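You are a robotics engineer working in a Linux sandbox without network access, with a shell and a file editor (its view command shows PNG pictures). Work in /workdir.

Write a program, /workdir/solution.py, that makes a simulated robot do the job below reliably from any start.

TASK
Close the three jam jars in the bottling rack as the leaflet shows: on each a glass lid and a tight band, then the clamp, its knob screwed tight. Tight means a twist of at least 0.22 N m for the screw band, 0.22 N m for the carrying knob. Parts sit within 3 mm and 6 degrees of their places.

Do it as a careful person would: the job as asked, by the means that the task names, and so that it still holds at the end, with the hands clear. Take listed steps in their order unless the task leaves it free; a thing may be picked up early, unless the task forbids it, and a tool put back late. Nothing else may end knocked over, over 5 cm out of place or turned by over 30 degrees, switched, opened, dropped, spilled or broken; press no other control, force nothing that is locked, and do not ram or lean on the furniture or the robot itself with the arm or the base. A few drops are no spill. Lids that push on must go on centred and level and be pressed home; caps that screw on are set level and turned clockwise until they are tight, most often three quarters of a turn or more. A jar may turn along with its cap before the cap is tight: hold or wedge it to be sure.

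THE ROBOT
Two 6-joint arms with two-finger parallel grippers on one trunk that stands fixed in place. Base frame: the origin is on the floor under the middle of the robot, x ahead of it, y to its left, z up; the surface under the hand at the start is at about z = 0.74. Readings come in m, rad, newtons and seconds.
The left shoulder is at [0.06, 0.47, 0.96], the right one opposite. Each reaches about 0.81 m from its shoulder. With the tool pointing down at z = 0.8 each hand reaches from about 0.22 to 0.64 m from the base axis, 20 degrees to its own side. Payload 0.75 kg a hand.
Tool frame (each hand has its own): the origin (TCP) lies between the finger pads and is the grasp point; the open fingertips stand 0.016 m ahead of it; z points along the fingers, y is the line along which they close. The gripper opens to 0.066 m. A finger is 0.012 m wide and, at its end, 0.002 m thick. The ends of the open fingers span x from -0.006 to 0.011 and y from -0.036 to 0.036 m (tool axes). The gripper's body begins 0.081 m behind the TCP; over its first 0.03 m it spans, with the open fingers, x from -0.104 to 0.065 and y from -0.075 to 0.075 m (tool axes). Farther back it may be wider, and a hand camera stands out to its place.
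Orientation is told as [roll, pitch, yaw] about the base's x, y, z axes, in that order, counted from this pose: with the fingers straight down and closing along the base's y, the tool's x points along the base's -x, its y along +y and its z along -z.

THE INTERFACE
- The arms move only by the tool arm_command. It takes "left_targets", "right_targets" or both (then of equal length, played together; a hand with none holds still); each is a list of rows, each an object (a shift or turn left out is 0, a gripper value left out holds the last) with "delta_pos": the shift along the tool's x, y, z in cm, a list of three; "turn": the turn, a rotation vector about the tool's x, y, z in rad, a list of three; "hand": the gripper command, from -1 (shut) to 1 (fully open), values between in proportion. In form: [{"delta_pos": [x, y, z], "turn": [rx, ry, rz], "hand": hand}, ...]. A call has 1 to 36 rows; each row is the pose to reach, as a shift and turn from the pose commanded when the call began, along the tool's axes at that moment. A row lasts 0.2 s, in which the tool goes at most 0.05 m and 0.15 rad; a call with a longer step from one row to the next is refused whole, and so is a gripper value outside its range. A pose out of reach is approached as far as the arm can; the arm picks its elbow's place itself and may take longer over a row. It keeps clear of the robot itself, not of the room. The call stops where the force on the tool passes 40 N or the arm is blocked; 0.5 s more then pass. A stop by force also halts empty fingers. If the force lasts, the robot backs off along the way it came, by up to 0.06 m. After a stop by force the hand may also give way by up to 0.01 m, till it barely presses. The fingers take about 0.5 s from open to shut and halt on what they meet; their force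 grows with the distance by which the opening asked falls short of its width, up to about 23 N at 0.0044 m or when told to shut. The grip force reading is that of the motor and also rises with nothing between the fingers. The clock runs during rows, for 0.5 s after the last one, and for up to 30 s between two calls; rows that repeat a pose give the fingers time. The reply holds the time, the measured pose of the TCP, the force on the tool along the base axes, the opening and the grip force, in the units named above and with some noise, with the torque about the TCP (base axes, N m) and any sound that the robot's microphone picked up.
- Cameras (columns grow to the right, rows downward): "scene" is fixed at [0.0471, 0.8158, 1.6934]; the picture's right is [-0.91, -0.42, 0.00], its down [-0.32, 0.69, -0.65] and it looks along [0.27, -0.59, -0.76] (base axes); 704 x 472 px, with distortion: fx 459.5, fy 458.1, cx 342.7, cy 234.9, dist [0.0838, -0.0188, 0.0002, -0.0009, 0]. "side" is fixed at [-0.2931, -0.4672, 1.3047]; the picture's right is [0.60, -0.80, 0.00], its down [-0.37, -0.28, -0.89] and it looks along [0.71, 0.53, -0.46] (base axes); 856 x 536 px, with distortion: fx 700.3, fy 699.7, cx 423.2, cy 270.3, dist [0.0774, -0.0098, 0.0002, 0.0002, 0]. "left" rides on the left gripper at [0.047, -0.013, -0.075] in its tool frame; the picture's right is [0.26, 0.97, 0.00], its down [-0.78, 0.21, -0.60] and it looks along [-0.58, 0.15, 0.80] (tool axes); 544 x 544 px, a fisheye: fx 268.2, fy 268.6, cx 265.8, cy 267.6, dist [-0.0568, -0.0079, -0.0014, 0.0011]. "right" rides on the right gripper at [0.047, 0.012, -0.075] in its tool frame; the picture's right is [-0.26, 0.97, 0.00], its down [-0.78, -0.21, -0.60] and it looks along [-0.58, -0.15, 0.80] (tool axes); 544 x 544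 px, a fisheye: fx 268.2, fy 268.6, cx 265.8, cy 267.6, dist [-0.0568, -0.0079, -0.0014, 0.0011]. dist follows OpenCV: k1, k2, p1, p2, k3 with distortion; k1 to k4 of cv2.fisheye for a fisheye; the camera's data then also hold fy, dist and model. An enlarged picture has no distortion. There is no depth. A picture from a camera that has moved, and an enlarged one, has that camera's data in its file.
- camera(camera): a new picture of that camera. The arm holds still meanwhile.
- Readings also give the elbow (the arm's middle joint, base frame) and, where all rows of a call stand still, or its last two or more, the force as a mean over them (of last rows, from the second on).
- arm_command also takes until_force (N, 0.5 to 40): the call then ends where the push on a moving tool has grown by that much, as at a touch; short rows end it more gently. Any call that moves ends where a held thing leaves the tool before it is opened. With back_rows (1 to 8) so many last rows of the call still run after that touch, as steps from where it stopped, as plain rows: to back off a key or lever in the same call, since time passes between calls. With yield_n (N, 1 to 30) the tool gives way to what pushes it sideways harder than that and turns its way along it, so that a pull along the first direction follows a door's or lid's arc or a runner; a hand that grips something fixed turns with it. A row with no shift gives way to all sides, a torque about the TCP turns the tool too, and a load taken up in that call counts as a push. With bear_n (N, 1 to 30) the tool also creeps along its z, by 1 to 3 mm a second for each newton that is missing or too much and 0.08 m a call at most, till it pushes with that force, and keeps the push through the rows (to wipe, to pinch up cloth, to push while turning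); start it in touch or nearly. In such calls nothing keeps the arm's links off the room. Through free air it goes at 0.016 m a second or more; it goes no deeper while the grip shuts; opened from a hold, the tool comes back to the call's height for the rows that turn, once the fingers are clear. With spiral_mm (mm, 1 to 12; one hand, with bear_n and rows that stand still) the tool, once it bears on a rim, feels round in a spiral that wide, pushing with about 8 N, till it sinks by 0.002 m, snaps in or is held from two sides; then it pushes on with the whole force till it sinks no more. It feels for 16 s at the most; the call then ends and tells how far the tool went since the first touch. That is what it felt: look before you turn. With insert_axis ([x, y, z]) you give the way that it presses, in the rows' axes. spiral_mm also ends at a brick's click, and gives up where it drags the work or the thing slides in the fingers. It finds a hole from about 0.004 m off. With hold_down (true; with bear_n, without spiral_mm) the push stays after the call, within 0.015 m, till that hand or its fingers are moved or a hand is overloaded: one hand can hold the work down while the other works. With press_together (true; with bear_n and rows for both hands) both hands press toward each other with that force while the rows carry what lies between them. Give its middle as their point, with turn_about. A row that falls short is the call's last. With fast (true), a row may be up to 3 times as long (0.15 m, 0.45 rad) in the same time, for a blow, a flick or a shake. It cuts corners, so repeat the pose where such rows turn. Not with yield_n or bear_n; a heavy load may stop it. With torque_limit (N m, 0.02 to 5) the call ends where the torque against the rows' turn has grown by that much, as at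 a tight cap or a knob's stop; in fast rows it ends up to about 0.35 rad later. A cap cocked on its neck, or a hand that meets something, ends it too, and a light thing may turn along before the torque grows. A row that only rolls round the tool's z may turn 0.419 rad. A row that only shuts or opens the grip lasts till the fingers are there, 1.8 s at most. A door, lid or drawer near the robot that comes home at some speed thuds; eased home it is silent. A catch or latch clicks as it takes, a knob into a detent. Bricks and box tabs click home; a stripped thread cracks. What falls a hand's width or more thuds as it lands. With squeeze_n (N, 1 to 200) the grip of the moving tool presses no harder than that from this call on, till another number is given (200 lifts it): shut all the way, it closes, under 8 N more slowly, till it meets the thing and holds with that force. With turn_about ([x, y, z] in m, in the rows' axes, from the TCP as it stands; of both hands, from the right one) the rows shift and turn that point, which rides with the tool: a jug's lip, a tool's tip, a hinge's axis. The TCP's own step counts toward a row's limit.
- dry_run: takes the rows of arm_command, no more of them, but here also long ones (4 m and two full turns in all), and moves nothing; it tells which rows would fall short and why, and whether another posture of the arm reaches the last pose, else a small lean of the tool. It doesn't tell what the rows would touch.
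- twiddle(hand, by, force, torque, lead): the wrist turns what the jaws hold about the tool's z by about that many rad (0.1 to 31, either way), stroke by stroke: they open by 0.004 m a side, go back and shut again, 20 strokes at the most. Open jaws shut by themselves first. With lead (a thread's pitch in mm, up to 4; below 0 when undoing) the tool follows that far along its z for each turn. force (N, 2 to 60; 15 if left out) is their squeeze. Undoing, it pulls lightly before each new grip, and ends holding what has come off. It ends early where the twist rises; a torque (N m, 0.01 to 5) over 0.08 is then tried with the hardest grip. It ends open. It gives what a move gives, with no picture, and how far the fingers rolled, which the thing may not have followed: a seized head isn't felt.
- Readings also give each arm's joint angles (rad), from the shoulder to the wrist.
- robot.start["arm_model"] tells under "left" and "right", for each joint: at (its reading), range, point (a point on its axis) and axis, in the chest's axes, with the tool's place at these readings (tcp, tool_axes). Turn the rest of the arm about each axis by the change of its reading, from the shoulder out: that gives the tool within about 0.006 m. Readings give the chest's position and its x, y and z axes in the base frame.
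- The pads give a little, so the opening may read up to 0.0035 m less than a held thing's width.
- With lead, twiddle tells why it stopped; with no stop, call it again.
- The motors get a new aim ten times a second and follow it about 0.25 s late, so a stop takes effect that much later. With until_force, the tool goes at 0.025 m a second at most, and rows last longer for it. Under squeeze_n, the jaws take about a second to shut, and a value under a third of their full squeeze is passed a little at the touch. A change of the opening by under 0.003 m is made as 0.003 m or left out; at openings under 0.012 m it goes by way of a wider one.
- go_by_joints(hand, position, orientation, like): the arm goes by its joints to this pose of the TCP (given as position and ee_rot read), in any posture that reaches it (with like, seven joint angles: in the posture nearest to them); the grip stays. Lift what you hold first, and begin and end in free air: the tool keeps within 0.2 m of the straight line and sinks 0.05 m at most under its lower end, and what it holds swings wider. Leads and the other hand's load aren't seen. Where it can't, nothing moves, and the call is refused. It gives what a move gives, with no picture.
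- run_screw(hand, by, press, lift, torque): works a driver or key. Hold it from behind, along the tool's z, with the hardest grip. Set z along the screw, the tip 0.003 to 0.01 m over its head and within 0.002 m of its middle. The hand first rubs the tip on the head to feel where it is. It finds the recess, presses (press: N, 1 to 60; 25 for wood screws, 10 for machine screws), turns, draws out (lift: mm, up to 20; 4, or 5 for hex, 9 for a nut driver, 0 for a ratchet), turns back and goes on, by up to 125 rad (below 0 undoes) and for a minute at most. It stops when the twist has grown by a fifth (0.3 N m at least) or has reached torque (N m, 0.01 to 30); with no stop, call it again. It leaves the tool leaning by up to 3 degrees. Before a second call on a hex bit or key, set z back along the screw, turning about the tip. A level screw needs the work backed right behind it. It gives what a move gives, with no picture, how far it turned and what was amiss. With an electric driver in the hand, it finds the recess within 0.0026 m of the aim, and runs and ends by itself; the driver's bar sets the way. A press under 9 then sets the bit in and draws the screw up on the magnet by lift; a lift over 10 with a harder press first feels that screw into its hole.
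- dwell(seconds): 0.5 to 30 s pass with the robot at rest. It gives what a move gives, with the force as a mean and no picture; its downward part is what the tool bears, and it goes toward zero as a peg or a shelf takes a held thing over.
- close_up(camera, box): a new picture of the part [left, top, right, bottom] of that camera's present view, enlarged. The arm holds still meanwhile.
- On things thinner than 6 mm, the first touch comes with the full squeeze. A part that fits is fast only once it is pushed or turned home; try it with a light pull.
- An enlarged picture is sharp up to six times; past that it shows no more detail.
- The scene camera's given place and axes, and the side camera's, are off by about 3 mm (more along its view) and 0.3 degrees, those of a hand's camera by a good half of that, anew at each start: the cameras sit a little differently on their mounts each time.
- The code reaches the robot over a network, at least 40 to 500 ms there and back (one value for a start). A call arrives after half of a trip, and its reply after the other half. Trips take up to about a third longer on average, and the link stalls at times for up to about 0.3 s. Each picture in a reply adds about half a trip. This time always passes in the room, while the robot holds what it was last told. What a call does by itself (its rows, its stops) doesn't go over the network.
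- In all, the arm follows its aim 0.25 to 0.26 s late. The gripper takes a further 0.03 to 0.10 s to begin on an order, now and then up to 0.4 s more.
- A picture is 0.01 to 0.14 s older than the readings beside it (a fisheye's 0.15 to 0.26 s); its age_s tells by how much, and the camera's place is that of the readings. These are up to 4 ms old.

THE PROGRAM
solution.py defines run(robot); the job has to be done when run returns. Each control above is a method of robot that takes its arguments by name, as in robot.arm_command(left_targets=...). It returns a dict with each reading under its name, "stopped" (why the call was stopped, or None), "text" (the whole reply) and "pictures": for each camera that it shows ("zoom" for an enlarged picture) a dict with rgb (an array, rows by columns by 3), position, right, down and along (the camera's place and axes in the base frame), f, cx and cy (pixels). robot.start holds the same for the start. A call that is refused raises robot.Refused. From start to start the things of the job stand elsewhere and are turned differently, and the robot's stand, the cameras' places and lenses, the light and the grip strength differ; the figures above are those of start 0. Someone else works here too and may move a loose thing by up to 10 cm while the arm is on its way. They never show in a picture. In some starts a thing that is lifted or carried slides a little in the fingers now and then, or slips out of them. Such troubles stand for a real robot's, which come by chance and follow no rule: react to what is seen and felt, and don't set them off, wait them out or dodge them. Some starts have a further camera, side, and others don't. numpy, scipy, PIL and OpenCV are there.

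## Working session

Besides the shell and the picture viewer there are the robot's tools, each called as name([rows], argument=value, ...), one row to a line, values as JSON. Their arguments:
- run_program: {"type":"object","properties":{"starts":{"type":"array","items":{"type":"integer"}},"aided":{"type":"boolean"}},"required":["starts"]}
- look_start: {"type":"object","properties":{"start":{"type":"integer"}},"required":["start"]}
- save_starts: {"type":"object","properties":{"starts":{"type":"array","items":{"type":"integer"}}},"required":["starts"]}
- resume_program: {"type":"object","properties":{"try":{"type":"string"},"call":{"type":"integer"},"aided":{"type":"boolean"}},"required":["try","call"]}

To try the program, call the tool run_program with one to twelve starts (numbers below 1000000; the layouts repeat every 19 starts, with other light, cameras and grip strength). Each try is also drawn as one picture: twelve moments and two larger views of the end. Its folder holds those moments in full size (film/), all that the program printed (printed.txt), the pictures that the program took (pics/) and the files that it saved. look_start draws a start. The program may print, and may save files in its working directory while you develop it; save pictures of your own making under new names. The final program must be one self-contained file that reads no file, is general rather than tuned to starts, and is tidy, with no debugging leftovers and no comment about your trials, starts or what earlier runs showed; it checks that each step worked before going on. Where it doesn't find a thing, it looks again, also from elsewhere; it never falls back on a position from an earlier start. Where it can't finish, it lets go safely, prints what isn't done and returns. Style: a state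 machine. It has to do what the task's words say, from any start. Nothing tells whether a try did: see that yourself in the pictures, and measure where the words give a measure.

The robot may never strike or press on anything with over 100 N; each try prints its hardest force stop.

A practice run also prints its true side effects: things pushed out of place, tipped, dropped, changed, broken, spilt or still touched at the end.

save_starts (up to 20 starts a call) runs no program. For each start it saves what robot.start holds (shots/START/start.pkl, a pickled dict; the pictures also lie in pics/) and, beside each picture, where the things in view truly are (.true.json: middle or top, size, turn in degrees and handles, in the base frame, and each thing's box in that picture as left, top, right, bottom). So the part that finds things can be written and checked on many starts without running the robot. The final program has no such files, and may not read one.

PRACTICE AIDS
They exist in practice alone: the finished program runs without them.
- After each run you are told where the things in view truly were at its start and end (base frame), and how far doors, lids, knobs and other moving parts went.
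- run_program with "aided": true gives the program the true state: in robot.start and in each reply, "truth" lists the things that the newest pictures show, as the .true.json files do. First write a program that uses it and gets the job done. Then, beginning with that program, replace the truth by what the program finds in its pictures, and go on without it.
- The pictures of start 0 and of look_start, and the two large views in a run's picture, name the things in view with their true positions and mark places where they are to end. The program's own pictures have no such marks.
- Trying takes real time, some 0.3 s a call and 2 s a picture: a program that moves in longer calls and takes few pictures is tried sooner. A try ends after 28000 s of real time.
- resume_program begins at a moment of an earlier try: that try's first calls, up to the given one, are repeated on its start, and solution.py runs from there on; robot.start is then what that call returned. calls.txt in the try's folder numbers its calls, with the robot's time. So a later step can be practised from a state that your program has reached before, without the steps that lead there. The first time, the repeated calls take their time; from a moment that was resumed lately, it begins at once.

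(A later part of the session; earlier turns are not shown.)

```bash
cd /workdir; ls; wc -l src/*.py dev/*.py
```

```text
dev
mont.py
pics
runs
shots
solution.py
src
start0
t.py
tmp
  127 src/a_geometry.py
  175 src/b_shapes.py
  190 src/c_vision.py
   51 src/d_kinematics.py
   83 src/e_arm.py
   90 src/f_calibration.py
   46 src/g_hand.py
   80 dev/base.py
   37 dev/bundle.py
   90 dev/ex.py
   31 dev/lib.py
   25 dev/plot.py
 1025 total
```

```bash
cd /workdir; cat src/a_geometry.py src/b_shapes.py
```

```text
import itertools

import cv2
import numpy as np
from scipy.spatial import ConvexHull
from scipy.spatial.transform import Rotation

MM = 0.001
DEG = np.pi / 180
UP = np.array([0.0, 0.0, 1.0])
TOOL_DOWN = np.diag([-1.0, 1.0, -1.0])
TABLE_Z = 0.74
FULL_OPENING = 0.066


# ---------------------------------------------------------------- geometry

def rot(vector):
    return cv2.Rodrigues(np.asarray(vector, float))[0]


def rot_y(angle):
    return rot([0, angle, 0])


def rot_z(angle):
    return rot([0, 0, angle])


def rotvec(R):
    return Rotation.from_matrix(R).as_rotvec()


def unit(v):
    return v / np.maximum(np.linalg.norm(v, axis=-1, keepdims=True), 1e-12)


def wrap(angle, period=2 * np.pi):
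    return (angle + period / 2) % period - period / 2


def heading(v):
    return np.arctan2(v[1], v[0])


def swing(a, b):
    """The shortest rotation that takes direction a to direction b."""
    axis = np.cross(a, b)
    return rot(unit(axis) * np.arctan2(np.linalg.norm(axis), np.dot(a, b)))


def pose(R=None, p=(0, 0, 0)):
    T = np.eye(4)
    T[:3, 3] = p
    if R is not None:
        T[:3, :3] = R
    return T


def inv(T):
    return pose(T[:3, :3].T, -T[:3, :3].T @ T[:3, 3])


def apply(T, points):
    return np.asarray(points) @ T[:3, :3].T + T[:3, 3]


def shifted(T, shift):
    return pose(T[:3, :3], T[:3, 3] + shift)


def turned(T, R, centre):
    return pose(R, centre - R @ centre) @ T


def tilt(T):
    return np.arccos(np.clip(T[2, 2], -1, 1))


def gap(A, B):
    """The shift and turn, in the outer axes, that lead from pose A to pose B."""
    return np.r_[B[:3, 3] - A[:3, 3], rotvec(B[:3, :3] @ A[:3, :3].T)]


def nudged(T, twist):
    return pose(rot(twist[3:]) @ T[:3, :3], T[:3, 3] + twist[:3])


def line(A, B, step, turn_step):
    """Evenly spaced poses from A (left out) to B."""
    twist = gap(A, B)
    n = int(np.ceil(max(np.linalg.norm(twist[:3]) / step, np.linalg.norm(twist[3:]) / turn_step, 1)))
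    return [nudged(A, twist * (i + 1) / n) for i in range(n)]


def polygon(radius, z, corners, centre=(0, 0)):
    a = np.arange(corners) * 2 * np.pi / corners
    return np.c_[centre[0] + radius * np.cos(a), centre[1] + radius * np.sin(a), np.full(corners, z)]


class Solid:
    """A convex piece of matter, given by its corners in millimetres."""

    def __init__(self, *corners):
        self.corners = np.vstack(corners) * MM
        planes = np.unique(ConvexHull(self.corners).equations.round(6), axis=0)
        self.normals, self.offsets = planes[:, :3], planes[:, 3]

    def distance(self, points):
        return (points @ self.normals.T + self.offsets).max(axis=-1)

    def hides(self, points, eye, margin):
        """Which points cannot be seen from the eye, the solid being grown by the margin."""
        at_eye = self.normals @ eye + self.offsets - margin
        slope = (points - eye) @ self.normals.T
        t = -at_eye / np.where(np.abs(slope) < 1e-9, 1e-9, slope)
        enter = np.where(slope <= -1e-9, t, 0).max(axis=1)
        leave = np.where(slope > -1e-9, t, 1).min(axis=1)
        return np.maximum(enter, 0) < np.minimum(leave, 1)


def prism(radius, z0, z1, corners=16, centre=(0, 0)):
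    return Solid(polygon(radius, z0, corners, centre), polygon(radius, z1, corners, centre))


def box(xs, ys, zs):
    return np.array(list(itertools.product(xs, ys, zs)), float)


# ---------------------------------------------------------------- what the things look like
# Sizes are in millimetres, each thing's origin is the middle of its foot. An edge is a row of:
# point (3), tangent (3), a direction to its coloured side (3), and the colour expected there.

ANY, BLUE, RED, GOLD, DARK = range(5)
SOCKET_CIRCLE = 62
SOCKETS = polygon(SOCKET_CIRCLE, 0, 3)[:, :2]
BOARD_HALF = np.array([310, 150])
BOARD_THICKNESS = 12


def edge_rows(points, tangents, inward, colour):
    rows = np.empty((len(points), 10))
    rows[:, :3], rows[:, 3:6], rows[:, 6:9], rows[:, 9] = points * MM, unit(tangents), unit(inward), colour
    return rows


def curve(points, colour):
    tangents = np.roll(points, -1, 0) - np.roll(points, 1, 0)
    return edge_rows(points, tangents, points.mean(axis=0) - points, colour)


def stack_edges(rings, eye, colour, spacing, creases=(), ridges=False):
    """The silhouette of a convex stack of polygons, and the visible part of the rings named in creases."""
    rings = np.array(rings)
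    after = np.roll(rings, -1, 1)
    middle = rings.mean(axis=(0, 1))
    normals = np.cross(after[:-1] - rings[:-1], rings[1:] - rings[:-1])
    walls = ((eye - rings[:-1]) * normals).sum(axis=2) > 0
    n = rings.shape[1]
    facing = np.vstack([np.full(n, eye[2] < rings[0, 0, 2]), walls, np.full(n, eye[2] > rings[-1, 0, 2])])
    before = np.roll(walls, 1, 1)
    creased = np.isin(np.arange(len(rings)), creases)[:, None]
    groups = [(rings, after, facing[:-1] ^ facing[1:], colour), (rings, after, facing[:-1] & facing[1:] & creased, ANY),
              (rings[:-1], rings[1:], walls ^ before, colour), (rings[:-1], rings[1:], walls & before & ridges, ANY)]
    rows = []
    for starts, ends, chosen, kind in groups:
        a, b = starts[chosen], ends[chosen]
        counts = np.maximum(1, np.round(np.linalg.norm(b - a, axis=1) / spacing)).astype(int)
        which = np.repeat(np.arange(len(a)), counts)
        share = (np.arange(len(which)) - (np.cumsum(counts) - counts)[which] + 0.5) / counts[which]
        points = a[which] + (b - a)[which] * share[:, None]
        rows.append(edge_rows(points, (b - a)[which], middle - points, kind))
    return np.vstack(rows)


def lathe(profile, corners=48, centre=(0, 0)):
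    return [polygon(radius, z, corners, centre) for radius, z in profile]


class Shape:
    """name; solids: the matter; opaque: what hides its own edges; height; period: its turn of symmetry."""
    opaque = ()
    period = None

    def visible_edges(self, eye):
        rows = np.vstack(self.edges(eye / MM))
        for solid in self.opaque:
            rows = rows[~solid.hides(rows[:, :3], eye, -0.4 * MM)]
        return rows


class Board(Shape):
    name, height = 'board', BOARD_THICKNESS * MM
    solids = [Solid(box([-310, 310], [-150, 150], [0, BOARD_THICKNESS]))]

    def edges(self, eye):
        corners = np.array([[1, 1], [-1, 1], [-1, -1], [1, -1]])
        rings = [np.c_[corners * (BOARD_HALF - inset), np.full(4, z)] for inset, z in ((0.5, 0.5), (0.5, 11.5))]
        return [stack_edges(rings, eye, BLUE, 8)]


class Rack(Shape):
    name, height, period = 'rack', 124 * MM, 120 * DEG
    solids = opaque = ([prism(99, 0, 9, 32), prism(8, 10, 95), prism(4, 95, 124, 8)]
                       + [prism(34.4, 10, 32, 6, centre) for centre in SOCKETS])

    def edges(self, eye):
        rows = [stack_edges(lathe([(99, 0.3), (100, 2), (100, 8), (98, 10)], 120), eye, BLUE, 6),
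                stack_edges(lathe([(8, 45), (8, 95)], 16), eye, ANY, 4),
                stack_edges(lathe([(3.9, 99), (3.9, 123), (3, 124)], 12), eye, ANY, 3)]
        rows[1:] = [part[part[:, 2] > low * MM] for part, low in zip(rows[1:], (45.5, 99.5))]
        return rows + [stack_edges(lathe([(34.4, 10), (34.4, 32)], 6, centre), eye, ANY, 5, creases=[1], ridges=True)
                       for centre in SOCKETS]


class Jar(Shape):
    name, height, period = 'jar', 74 * MM, 60 * DEG
    solids = [Solid(*lathe([(28.9, 0), (28.9, 54), (24, 60)], 6)), prism(21.5, 58, 74)]
    jam = [lathe([(26, 4), (26, 53), (19.7, 59.5)], 6), lathe([(17, 59.5), (17, 66.5)], 36)]
    opaque = [Solid(*rings) for rings in jam]

    def edges(self, eye):
        body = stack_edges(self.jam[0], eye, RED, 3)
        glass = stack_edges(lathe([(28.9, 0), (28.9, 54)], 6), eye, ANY, 4)
        neck = stack_edges(lathe([(21.5, 60), (21.5, 73.7)], 40), eye, ANY, 3, creases=[1])
        rows = [body[body[:, 2] < 59 * MM], glass[glass[:, 2] < 53.9 * MM], neck[neck[:, 2] > 60.1 * MM]]
        return rows + [curve(self.jam[1][1], RED)]


class Lid(Shape):
    name, height = 'lid', 14 * MM
    solids = [prism(16.5, 0, 6), prism(21.5, 6, 14)]

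    def edges(self, eye):
        gasket = stack_edges(lathe([(21.5, 6), (21.5, 8.7)]), eye, RED, 3, creases=[1])
        glass = stack_edges(lathe([(21.4, 8.7), (21.4, 13), (20.4, 14)]), eye, ANY, 3)
        hole = curve(polygon(16.5, 8.7, 36), RED)
        hole[:, 6:9] *= -1
        return [gasket, glass[glass[:, 2] > 8.8 * MM], hole]


class Band(Shape):
    name, height = 'band', 20 * MM
    solids = [prism(26, 0, 20)]

    def edges(self, eye):
        wall = stack_edges(lathe([(26, 0), (26, 17), (25.2, 20)], 60), eye, GOLD, 2.5)
        return [wall, curve(polygon(16, 20, 40), ANY)]


class Clamp(Shape):
    name, height, period = 'clamp', 16 * MM, 120 * DEG
    blade = np.array([[10, -7.5], [66, -9.5], [70.5, -7], [72.5, 0], [70.5, 7], [66, 9.5], [10, 7.5]])
    blades = [[np.c_[corners, np.full(7, z)] @ rot_z(k * 120 * DEG).T for z in (0, 4)]
              for k, corners in enumerate([blade] * 3)]
    solids = opaque = [prism(13, 0, 16)] + [Solid(*rings) for rings in blades]

    def edges(self, eye):
        arms = np.vstack([stack_edges(rings, eye, ANY, 3.5) for rings in self.blades])
        hub = stack_edges(lathe([(13, 4), (13, 16)], 36), eye, ANY, 2, creases=[1])
        return [arms[np.hypot(arms[:, 0], arms[:, 1]) > 15 * MM], hub[hub[:, 2] > 4.1 * MM],
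                curve(polygon(4.6, 16, 16), ANY)]


class Knob(Shape):
    name, height, period = 'knob', 34 * MM, 45 * DEG
    solids = [prism(11, 0, 19), prism(18, 19, 34)]
    opaque = [prism(11, 0, 19), prism(17, 19, 31)]
    lobes = 17.3 + 0.7 * np.cos(8 * np.arange(48) * 2 * np.pi / 48)

    def edges(self, eye):
        head = stack_edges(lathe([(self.lobes, 19), (self.lobes, 31), (self.lobes - 2.6, 34)]), eye, DARK, 2.5)
        head = head[~self.opaque[0].hides(2 * head[:, :3] - eye * MM, eye * MM, MM)]
        shank = stack_edges(lathe([(11, 0), (11, 19)], 28), eye, DARK, 2.5)
        return [head, shank[shank[:, 2] < 18.9 * MM]]


BOARD, RACK, JAR, LID, BAND, CLAMP, KNOB = Board(), Rack(), Jar(), Lid(), Band(), Clamp(), Knob()

FINGER = Solid(box([-6, 8], [0, 2.5], [16]), box([-27, 22], [4, 26], [-32]), box([-32, 31], [5, 31], [-48]),
               box([-32, 31], [6, 32], [-58]), box([-22, 22], [8, 32], [-80]))
HAND_BODY = [Solid(box([-28, 24], [-78, 78], [-110, -73])), Solid(box([-104, 0], [-25, 25], [-150, -81]))]


def hand_solids(opening):
    """The gripper's pieces as (pose in the tool frame, solid)."""
    fingers = [(pose(np.diag([1.0, side, 1.0]), [0, side * opening / 2, 0]), FINGER) for side in (1, -1)]
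    return fingers + [(np.eye(4), solid) for solid in HAND_BODY]


class Thing:
    """A shape at a pose."""

    def __init__(self, shape, T):
        self.shape, self.T = shape, T

    @property
    def middle(self):
        return apply(self.T, [0, 0, self.shape.height / 2])

    def pieces(self):
        return [(self.T, solid) for solid in self.shape.solids]
```

```bash
cd /workdir; cat src/c_vision.py src/d_kinematics.py
```

```text
# ---------------------------------------------------------------- pictures, and fitting shapes to them

def colour_cues(rgb):
    """How blue, red, golden and dark colours are, whatever the light; indexed by the edge colours."""
    r, g, b = np.moveaxis(np.log(rgb + 12.0), -1, 0)
    return np.stack([0 * r, b - r, 1.5 * r - 2.4 * g + 0.9 * b, (r + g) / 2 - b, -(r + g + b) / 3], axis=-1)


class View:
    """A picture with its lens, its camera's pose T, and the solids that ride in front of that camera."""

    def __init__(self, picture):
        self.rgb = cv2.GaussianBlur(picture['rgb'].astype(np.float32), (0, 0), 0.6)
        u, _, vt = np.linalg.svd(np.array([picture['right'], picture['down'], picture['along']]).T)
        self.T = pose(u @ vt, picture['position'])
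        self.focal = np.array([picture['f'], picture.get('fy', picture['f'])])
        self.centre = np.array([picture['cx'], picture['cy']])
        self.dist = picture.get('dist', np.zeros(5))
        self.fisheye = picture.get('model') == 'fisheye'
        self.riders = []

    def project(self, points):
        X = (np.asarray(points) - self.T[:3, 3]) @ self.T[:3, :3]
        k = self.dist
        if self.fisheye:
            r = np.maximum(np.hypot(X[..., 0], X[..., 1]), 1e-9)
            angle = np.minimum(np.arctan2(r, X[..., 2]), 1.6)
            a2 = angle * angle
            flat = X[..., :2] * (angle * (1 + a2 * (k[0] + a2 * (k[1] + a2 * (k[2] + a2 * k[3])))) / r)[..., None]
        else:
            flat = np.clip(X[..., :2] / np.maximum(X[..., 2:], 1e-3), -1.4, 1.4)
            x, y = flat[..., 0], flat[..., 1]
            r2 = x * x + y * y
            skew = np.stack([2 * k[2] * x * y + k[3] * (r2 + 2 * x * x), 2 * k[3] * x * y + k[2] * (r2 + 2 * y * y)], -1)
            flat = flat * (1 + r2 * (k[0] + r2 * (k[1] + r2 * k[4])))[..., None] + skew
        return flat * self.focal + self.centre

    def shows(self, pixels, border=5):
        height, width = self.rgb.shape[:2]
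        inside = ((pixels > border) & (pixels < [width - 1 - border, height - 1 - border])).all(axis=-1)
        if self.fisheye:
            inside &= np.linalg.norm(pixels - self.centre, axis=-1) < 1.02 * self.focal[0] - border
        return inside

    def sees(self, points, things=(), margin=1.0 * MM):
        """Which points lie in the picture and behind neither the hand nor one of the things."""
        seen = self.shows(self.project(points))
        pieces = [(self.T @ T, solid) for T, solid in self.riders] + [p for thing in things for p in thing.pieces()]
        for T, solid in pieces:
            back = inv(T)
            seen[seen] = ~solid.hides(apply(back, points[seen]), apply(back, self.T[:3, 3]), margin)
        return seen

    def sample(self, pixels, image=None):
        pixels = pixels.astype(np.float32)
        image = self.rgb if image is None else image
        return cv2.remap(image, pixels[..., 0], pixels[..., 1], cv2.INTER_LINEAR, borderMode=cv2.BORDER_REPLICATE)


class Trace:
    """The edges that some things should show in a view, and the steps in colour found across each."""
    STEP = 0.5

    def __init__(self, view, things, others, reach):
        self.view = view
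        rows = []
        for thing in things:
            edges = thing.shape.visible_edges(apply(inv(thing.T), view.T[:3, 3]))
            edges[:, :9] = (edges[:, :9].reshape(-1, 3) @ thing.T[:3, :3].T).reshape(-1, 9)
            edges[:, :3] += thing.T[:3, 3]
            cover = [other for other in (*things, *others) if other is not thing and other.shape is not BOARD]
            rows.append(edges[view.sees(edges[:, :3], cover)])
        rows = np.vstack(rows)
        self.points = rows[:, :3]
        self.pixels = view.project(self.points)
        along = unit(view.project(self.points + rows[:, 3:6] * 1e-4) - self.pixels)
        normal = along[:, ::-1] * [1, -1]
        inward = view.project(self.points + rows[:, 6:9] * 1e-4) - self.pixels
        self.normal = normal * np.where((normal * inward).sum(axis=1) < 0, -1, 1)[:, None]
        self.offsets = np.arange(-np.ceil(reach), np.ceil(reach) + 0.1, self.STEP)
        self.strength = self.places = np.zeros((len(rows), len(self.offsets)))
        if len(rows):
            self.measure(along, rows[:, 9].astype(int))

    def measure(self, along, colours):
        steps = np.arange(-5, len(self.offsets) + 5) * self.STEP + self.offsets[0]
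        spots = self.pixels[:, None] + self.normal[:, None] * steps[:, None]
        lanes = [self.view.sample(spots + along[:, None] * side) for side in (-1, 0, 1)]
        profile = sum(lanes) / 3
        level = profile.mean(axis=2, keepdims=True)
        shade = (level + 12) / (level.mean(axis=1, keepdims=True) + 12)
        toned = (profile + 12) / np.where(colours[:, None, None] == BLUE, np.sqrt(shade), 1)
        slope = np.linalg.norm(toned[:, 5:-3] - toned[:, 3:-5], axis=2)
        sideways = np.linalg.norm(lanes[2] - lanes[0], axis=2)[:, 5:-5] / 2
        before, here, after = slope[:, :-2], slope[:, 1:-1], slope[:, 2:]
        peak = (here > before) & (here >= after)
        bend = np.maximum(2 * here - before - after, 1e-6)
        self.places = self.offsets + self.STEP * np.where(peak, (after - before) / (2 * bend), 0)
        floor = 2.0 + 0.035 * profile[:, 5:-5].mean(axis=2)
        cue = np.take_along_axis(colour_cues(profile), colours[:, None, None], axis=2)[..., 0]
        fitting = np.where(colours[:, None] == ANY, 0.7, np.clip((cue[:, 8:-2] - cue[:, 2:-8]) / 0.08, 0.1, 1))
        self.strength = peak * fitting * here ** 2 / (here ** 2 + floor ** 2 + (2 * sideways) ** 2)
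        self.strength *= np.sqrt(here / (cv2.dilate(here, np.ones((1, 13))) + 1e-6))

    def lever(self, centre, basis):
        """Pixels that each edge moves along its normal per unit of each twist (about centre) in the basis."""
        moves = basis[:, None, :3] + np.cross(basis[:, None, 3:], self.points - centre)
        return (((self.view.project(self.points + moves * 0.01) - self.pixels) * self.normal).sum(axis=2) * 100).T

    def match(self, expected, width):
        """Where each edge is found near its expected offset, and how surely."""
        odds = self.strength ** 2 * np.exp(-0.5 * ((self.places - expected[:, None]) / width) ** 2)
        total = odds.sum(axis=1)
        return (odds * self.places).sum(axis=1) / np.maximum(total, 1e-9), total / (total + 0.15)

    def support(self, width=0.9):
        return (self.strength * np.exp(-0.5 * (self.places / width) ** 2)).max(axis=1)


def freedom(shift, turn, R=np.eye(3)):
    """Twists, one standard deviation each, along and about the axes R; those of size 0 are left out."""
    sizes = np.r_[np.broadcast_to(shift, 3), np.broadcast_to(turn, 3)]
    return (np.kron(np.eye(2), R.T) * sizes[:, None])[sizes > 0]


def motion(twist, centre):
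    return shifted(turned(np.eye(4), rot(twist[3:]), centre), twist[:3])


class Fit:
    """Moves things as one, within the freedom given, till their edges lie on those in the views.

    move: the motion found; quality: the share of the edges that is met; count: the edges in sight;
    information: how well each twist of the basis is known.
    """
    EDGE_NOISE = 1.5

    def __init__(self, views, things, basis, centre, others=(), widths=(3.0, 1.8, 1.0), start=None):
        self.x = np.zeros(len(basis)) if start is None else start
        self.information = np.eye(len(basis))
        for width in (*widths, None):
            twist = self.x @ basis
            self.move = motion(twist, centre)
            moved = [Thing(thing.shape, self.move @ thing.T) for thing in things]
            self.traces = [Trace(view, moved, others, 2.5 * (width or 1) + 1) for view in views]
            if width:
                self.settle([trace.lever(centre + twist[:3], basis) for trace in self.traces], width)
        support = np.concatenate([trace.support() for trace in self.traces])
        self.count = len(support)
        self.quality = support.sum() / (self.count + 5)
        self.merit = self.quality - 0.004 * self.x @ self.x

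    def settle(self, levers, width):
        step = np.zeros(len(self.x))
        for narrow in (1, 1, 0.8, 0.7):
            self.information, pull = np.eye(len(step)), -self.x
            for trace, lever in zip(self.traces, levers):
                found, weight = trace.match(lever @ step, width * narrow)
                weighted = lever.T * weight / (self.EDGE_NOISE * max(width, 1)) ** 2
                self.information, pull = self.information + weighted @ lever, pull + weighted @ found
            step = np.linalg.solve(self.information, pull)
        self.x = self.x + step


def search(views, things, basis, centre, others=(), tries=4):
    """The best of several fits, begun at the most promising of many poses spread over the freedom."""
    spreads = [np.linalg.norm(Trace(view, things, others, 1).lever(centre, basis), axis=1) for view in views]
    spread = np.percentile(np.concatenate(spreads + [[1.0]]), 80)
    blur = max(1.0, spread / 4)
    samples = np.random.default_rng(0).normal(size=(2500, len(basis)))
    samples[0] = 0
    score, count = np.zeros(len(samples)), 5
    for view in views:
        trace = Trace(view, things, others, min(3 * spread + 2, 70))
        if len(trace.points):
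            bell = np.exp(-0.5 * ((trace.offsets[:, None] - trace.offsets) / blur) ** 2)
            table = np.cbrt(trace.strength ** 3 @ bell ** 3)
            index = np.rint((trace.lever(centre, basis) @ samples.T - trace.offsets[0]) / trace.STEP).astype(int)
            score += np.take_along_axis(np.minimum(table, 1), np.clip(index, 0, len(bell) - 1), axis=1).sum(axis=0)
            count += len(table)
    score = score / count - 0.004 * (samples ** 2).sum(axis=1)
    widths = tuple(w for w in (9.0, 5.0, 3.0) if w < 2.2 * blur) + (1.8, 1.0)
    fits = []
    for _ in range(tries):
        best = samples[np.argmax(score)]
        score[np.linalg.norm(samples - best, axis=1) < 1] = -np.inf
        fits.append(Fit(views, things, basis, centre, others, widths, best))
    return max(fits, key=lambda fit: fit.merit)


# ---------------------------------------------------------------- the arm's kinematics

class Chain:
    """Waist, shoulder, elbow, forearm roll, wrist pitch and wrist roll of one arm."""

    def __init__(self, start, side):
        model = start['arm_model'][side]
        points = np.array(model['point'])
        self.shoulder = points[1] @ np.array(start['chest axes']) + start['chest position']
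        upper = points[3] - points[1]
        self.upper, self.fore = np.linalg.norm(upper), np.linalg.norm(points[5] - points[3])
        self.hand = np.linalg.norm(model['tcp'] - points[5])
        self.crook = np.arctan2(upper @ np.cross(model['axis'][1], UP), upper[2]) - model['at'][1]
        self.limits = np.delete(model['range'], 2, axis=0)

    def frames(self, q):
        """The tool's pose, and each joint's axis and a point on it."""
        waist = rot_z(q[0])
        elbow = self.shoulder + waist @ rot_y(q[1] + self.crook)[:, 2] * self.upper
        forearm = waist @ rot_y(q[1] + q[2]) @ rot_z(q[3])
        wrist = elbow + forearm[:, 2] * self.fore
        R = forearm @ rot_y(q[4]) @ rot_z(q[5])
        axes = np.array([UP, waist[:, 1], waist[:, 1], forearm[:, 2], forearm[:, 1], R[:, 2]])
        points = np.array([self.shoulder, self.shoulder, elbow, wrist, wrist, wrist])
        return pose(R, wrist + R[:, 2] * self.hand), axes, points

    def pose(self, q):
        return self.frames(q)[0]

    def jacobian(self, q):
        T, axes, points = self.frames(q)
        return np.vstack([np.cross(axes, T[:3, 3] - points).T, axes.T])

    def joints(self, T):
        """The joint angles for a pose; out of reach, those of the stretched arm."""
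        wrist = T[:3, 3] - T[:3, 2] * self.hand - self.shoulder
        cosine = (wrist @ wrist - self.upper ** 2 - self.fore ** 2) / (2 * self.upper * self.fore)
        bend = np.arccos(np.clip(cosine, -1, 1))
        rise = (np.arctan2(np.hypot(*wrist[:2]), wrist[2])
                - np.arctan2(self.fore * np.sin(bend), self.upper + self.fore * np.cos(bend)))
        W = (rot_z(heading(wrist)) @ rot_y(rise + bend)).T @ T[:3, :3]
        return np.array([heading(wrist), rise - self.crook, bend + self.crook, np.arctan2(W[1, 2], W[0, 2]),
                         np.arccos(np.clip(W[2, 2], -1, 1)), np.arctan2(W[2, 1], -W[2, 0])])

    def slack(self, T):
        """How far, in rad, a pose is from the joints' limits, the stretched arm and the straight wrist."""
        q = self.joints(T)
        return min((q - self.limits[:, 0]).min() - 0.12, (self.limits[:, 1] - q).min() - 0.12,
                   q[2] - self.crook - 0.25, q[4] - 0.2, 2.2 - abs(q[3]))
```

```bash
cd /workdir; cat src/e_arm.py src/f_calibration.py src/g_hand.py
```

```text
# ---------------------------------------------------------------- driving an arm

class Arm:
    """One arm's motors. Poses here are as the motors read them.

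    Friction makes each joint rest behind its command, by a lag that depends on the way it last went;
    the lags are learnt while moving and added to the commands.
    """
    USUAL_LAGS = np.array([[2, 48, 17, 2, 3, 2], [-2, 1, -1, -2, -4, -2]]) * 0.001

    def __init__(self, robot, side):
        self.robot, self.side = robot, side
        self.chain = Chain(robot.start, side)
        self.lags = self.USUAL_LAGS.copy()
        self.read(robot.start)
        self.command = self.reading

    def read(self, reply):
        value = {key.removeprefix(self.side + '_'): entry for key, entry in reply.items()}
        self.reading = pose(Rotation.from_euler('xyz', value['ee_rot']).as_matrix() @ TOOL_DOWN, value['position'])
        self.q = self.chain.joints(self.reading)
        self.opening = value['gripper_width']
        self.force, self.moment = np.array(value['contact_force']), np.array(value['moment'])
        self.stopped = reply.get('stopped')
        if self.stopped:
            self.command = self.reading

    def jump(self, T):
        """Goes to a pose by the joints, after which the commanded pose is known exactly."""
        angles = Rotation.from_matrix(T[:3, :3] @ TOOL_DOWN).as_euler('xyz')
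        reply = self.robot.go_by_joints(hand=self.side, position=T[:3, 3].tolist(), orientation=angles.tolist())
        self.command = T
        self.read(reply)

    def send(self, commands, opening=None, **options):
        grip = {} if opening is None else {'hand': float(np.clip(2 * opening / FULL_OPENING - 1, -1, 1))}
        for first in range(0, len(commands), 36):
            batch = commands[first:first + 36]
            steps = [inv(self.command) @ T for T in batch]
            rows = [{'delta_pos': (S[:3, 3] * 100).tolist(), 'turn': rotvec(S[:3, :3]).tolist(), **grip} for S in steps]
            reply = self.robot.arm_command(**{self.side + '_targets': rows}, **options)
            self.command = batch[-1]
            self.read(reply)
            self.robot.note('cmd', h=self.side, T=self.command)
            if self.stopped:
                break

    def follow(self, path, learn=0.3, **options):
        """Moves through a list of joint angles; returns whether it got to the end without a stop."""
        q, commands = self.q, [self.command]
        lag = q - self.chain.joints(self.command)
        way = np.zeros(6)
        for goal in path:
            pull = np.clip(np.abs(goal - q) / 0.002, 0, 1)
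            way += (np.sign(goal - q) - way) * pull
            lag += (np.where(goal > q, self.lags[1], self.lags[0]) - lag) * pull
            for stage in ([q, goal] if goal is path[0] else [goal]):
                commands += line(commands[-1], self.chain.pose(stage - lag), 48 * MM, 0.145)
            q = goal
        self.send(commands[1:], **options)
        if not self.stopped:
            self.lags[(way > 0).astype(int), range(6)] += learn * np.abs(way) * np.clip(self.q - q, -0.02, 0.02)
            self.lags = self.USUAL_LAGS + np.clip(self.lags - self.USUAL_LAGS, -0.03, 0.03)
        return not self.stopped

    def trim(self, T, point, tolerance, tries=5):
        """Corrects the pose till a point of the tool is within the tolerance, sparing the sticky shoulder."""
        weights = np.r_[[1] * 3, [0.04] * 3]
        for _ in range(tries):
            arm = self.reading[:3, :3] @ point
            error = gap(self.reading @ pose(p=point), T @ pose(p=point)) * weights
            if np.linalg.norm(error) < tolerance:
                break
            J = self.chain.jacobian(self.q)
            J[:3] += np.cross(J[3:].T, arm).T
            for used in ([1, 0, 1, 1, 1, 1], [1] * 6):
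                A = J * weights[:, None] * used
                step = np.linalg.lstsq(A, error, rcond=1e-4)[0]
                if np.linalg.norm(A @ step - error) < 0.6 * tolerance:
                    break
            self.follow([self.q + step], learn=0.3)


# ---------------------------------------------------------------- where the hands truly are

class Calibration:
    """A Kalman filter over the errors of both arms and over the places of board and rack.

    Every hand picture that shows the board or the rack corrects it. The state is in standard deviations.
    """
    ARM = {'left': slice(0, 30), 'right': slice(30, 60)}
    PLACE = {BOARD: slice(60, 63), RACK: slice(63, 66)}
    PLACE_FREEDOM = freedom([4 * MM, 4 * MM, 0], [0, 0, 1.5 * DEG])
    MOUNT_FREEDOM = freedom(2 * MM, 0.005)

    def __init__(self, board, rack):
        self.marks = {BOARD: board, RACK: rack}
        self.x, self.P = np.zeros(66), np.eye(66)
        self.last = {}

    @staticmethod
    def effects(chain, q, load):
        """The tool's twist per unit of: joint offsets, base offsets, sag, and what only holds nearby."""
        T, axes, points = chain.frames(q)
        J = chain.jacobian(q)
        weights = [(8, points[1:3].mean(axis=0)), (7.5, points[2:4].mean(axis=0)),
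                   (7, apply(T, [-0.015, 0, -0.11])), (load, T[:3, 3])]
        torques = [sum(w * np.cross(UP, at - points[j]) @ axes[j] for w, at in weights[np.clip(j - 1, 0, 2):])
                   for j in range(6)]
        base = np.eye(6)
        base[:3, 3:] = np.cross(np.eye(3), T[:3, 3] - chain.shoulder).T
        return np.hstack([J * 0.03, base @ freedom(5 * MM, 0.01), J * torques * [0, 0.005, 0.01, 0.03, 0.03, 0.1],
                          freedom(0.5 * MM, 0.002)])

    def tool(self, arm, reading, load=0):
        """The true pose of the tool that reads so."""
        return nudged(reading, self.effects(arm.chain, arm.chain.joints(reading), load) @ self.x[self.ARM[arm.side]][:24])

    def reading(self, arm, tool, load=0):
        """The reading at which the tool truly has this pose."""
        reading = tool
        for _ in range(4):
            reading = nudged(reading, gap(self.tool(arm, reading, load), tool))
        return reading

    def mount(self, side, nominal):
        return nudged(nominal, self.x[self.ARM[side]][24:] @ self.MOUNT_FREEDOM)

    def loosen(self, shape, share):
        """Allows for the board or the rack having been pushed."""
        self.P[self.PLACE[shape], self.PLACE[shape]] += np.eye(3) * share ** 2

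    def forget_nearby(self, arm):
        way = np.linalg.norm(arm.q - self.last.get(arm.side, arm.q))
        self.last[arm.side] = arm.q
        keep = np.ones(len(self.x))
        keep[self.ARM[arm.side]][18:24] = 0.9 * np.exp(-way / 0.5)
        self.x, self.P = self.x * keep, self.P * np.outer(keep, keep) + np.diag(1 - keep ** 2)

    def register(self, arm, view, nominal, load, others):
        """Learns from a hand picture and gives it its true pose; returns the landmarks that were met."""
        self.forget_nearby(arm)
        met = []
        for shapes in ([RACK], [BOARD], []):
            tool = self.tool(arm, arm.reading, load)
            view.T = tool @ self.mount(arm.side, nominal)
            for shape in shapes:
                mark = self.marks[shape]
                centre = mark.T[:3, 3]
                G = np.zeros((6, len(self.x)))
                G[:, self.PLACE[shape]] = self.PLACE_FREEDOM.T
                G[:, self.ARM[arm.side]] = -np.hstack([
                    carried(self.effects(arm.chain, arm.q, load), centre - tool[:3, 3]),
                    carried(np.kron(np.eye(2), tool[:3, :3]) @ self.MOUNT_FREEDOM, centre - view.T[:3, 3])])
                root = np.linalg.cholesky(G @ self.P @ G.T + freedom(0.3 * MM, 0.002) ** 2)
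                fit = search([view], [mark], root.T, centre, [self.marks[RACK], *others], tries=2)
                self.debug = getattr(self, 'debug', []) + [(shape.name, fit.count, round(float(fit.quality), 2), round(float(fit.x @ fit.x), 1))]
                if fit.count > 25 and fit.quality > 0.33:
                    gain = self.P @ np.linalg.solve(root, G).T
                    self.x += gain @ fit.x
                    self.P -= gain @ (np.eye(6) - np.linalg.inv(fit.information)) @ gain.T
                    for kind, place in self.PLACE.items():
                        self.marks[kind].T = nudged(self.marks[kind].T, self.x[place] @ self.PLACE_FREEDOM)
                        self.x[place] = 0
                    met.append(shape)
        return met


def carried(twists, offset):
    """The same motions (columns), told about a point that lies an offset away."""
    return np.vstack([twists[:3] + np.cross(twists[3:].T, offset).T, twists[3:]])


# ---------------------------------------------------------------- a hand, in true coordinates

class Hand:
    """An arm with its gripper and camera. held is the thing in the fingers, with its pose in the tool frame."""

    def __init__(self, robot, side, calibration):
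        self.robot, self.side, self.calibration = robot, side, calibration
        self.arm = Arm(robot, side)
        self.chain = self.arm.chain
        self.nominal_mount = inv(self.arm.reading) @ View(robot.start['pictures'][side]).T
        self.held = None

    @property
    def load(self):
        return 2.0 if self.held and self.held.shape is JAR else 0.0

    @property
    def tool(self):
        return self.calibration.tool(self.arm, self.arm.reading, self.load)

    def reading_for(self, T):
        return self.calibration.reading(self.arm, T, self.load)

    def look(self, things):
        view = View(self.robot.camera(camera=self.side)['pictures'][self.side])
        self.arm.reading = view.T @ inv(self.nominal_mount)
        self.arm.q = self.chain.joints(self.arm.reading)
        back = inv(self.calibration.mount(self.side, self.nominal_mount))
        view.riders = [(back @ T, solid) for T, solid in hand_solids(self.arm.opening)]
        cover = things + ([Thing(self.held.shape, self.tool @ self.held.T)] if self.held else [])
        view.met = self.calibration.register(self.arm, view, self.nominal_mount, self.load, cover)
        return view

    def move(self, *waypoints, step=30 * MM, **options):
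        poses = [self.arm.reading]
        for T in waypoints:
            poses += line(poses[-1], self.reading_for(T), step, 0.12)
        return self.arm.follow([self.chain.joints(T) for T in poses[1:]], **options)

    def settle(self, T, point=np.zeros(3), tolerance=0.8 * MM):
        self.arm.trim(self.reading_for(T), point, tolerance)

    def grip(self, opening, **options):
        self.arm.send([self.arm.command], opening, **options)
```

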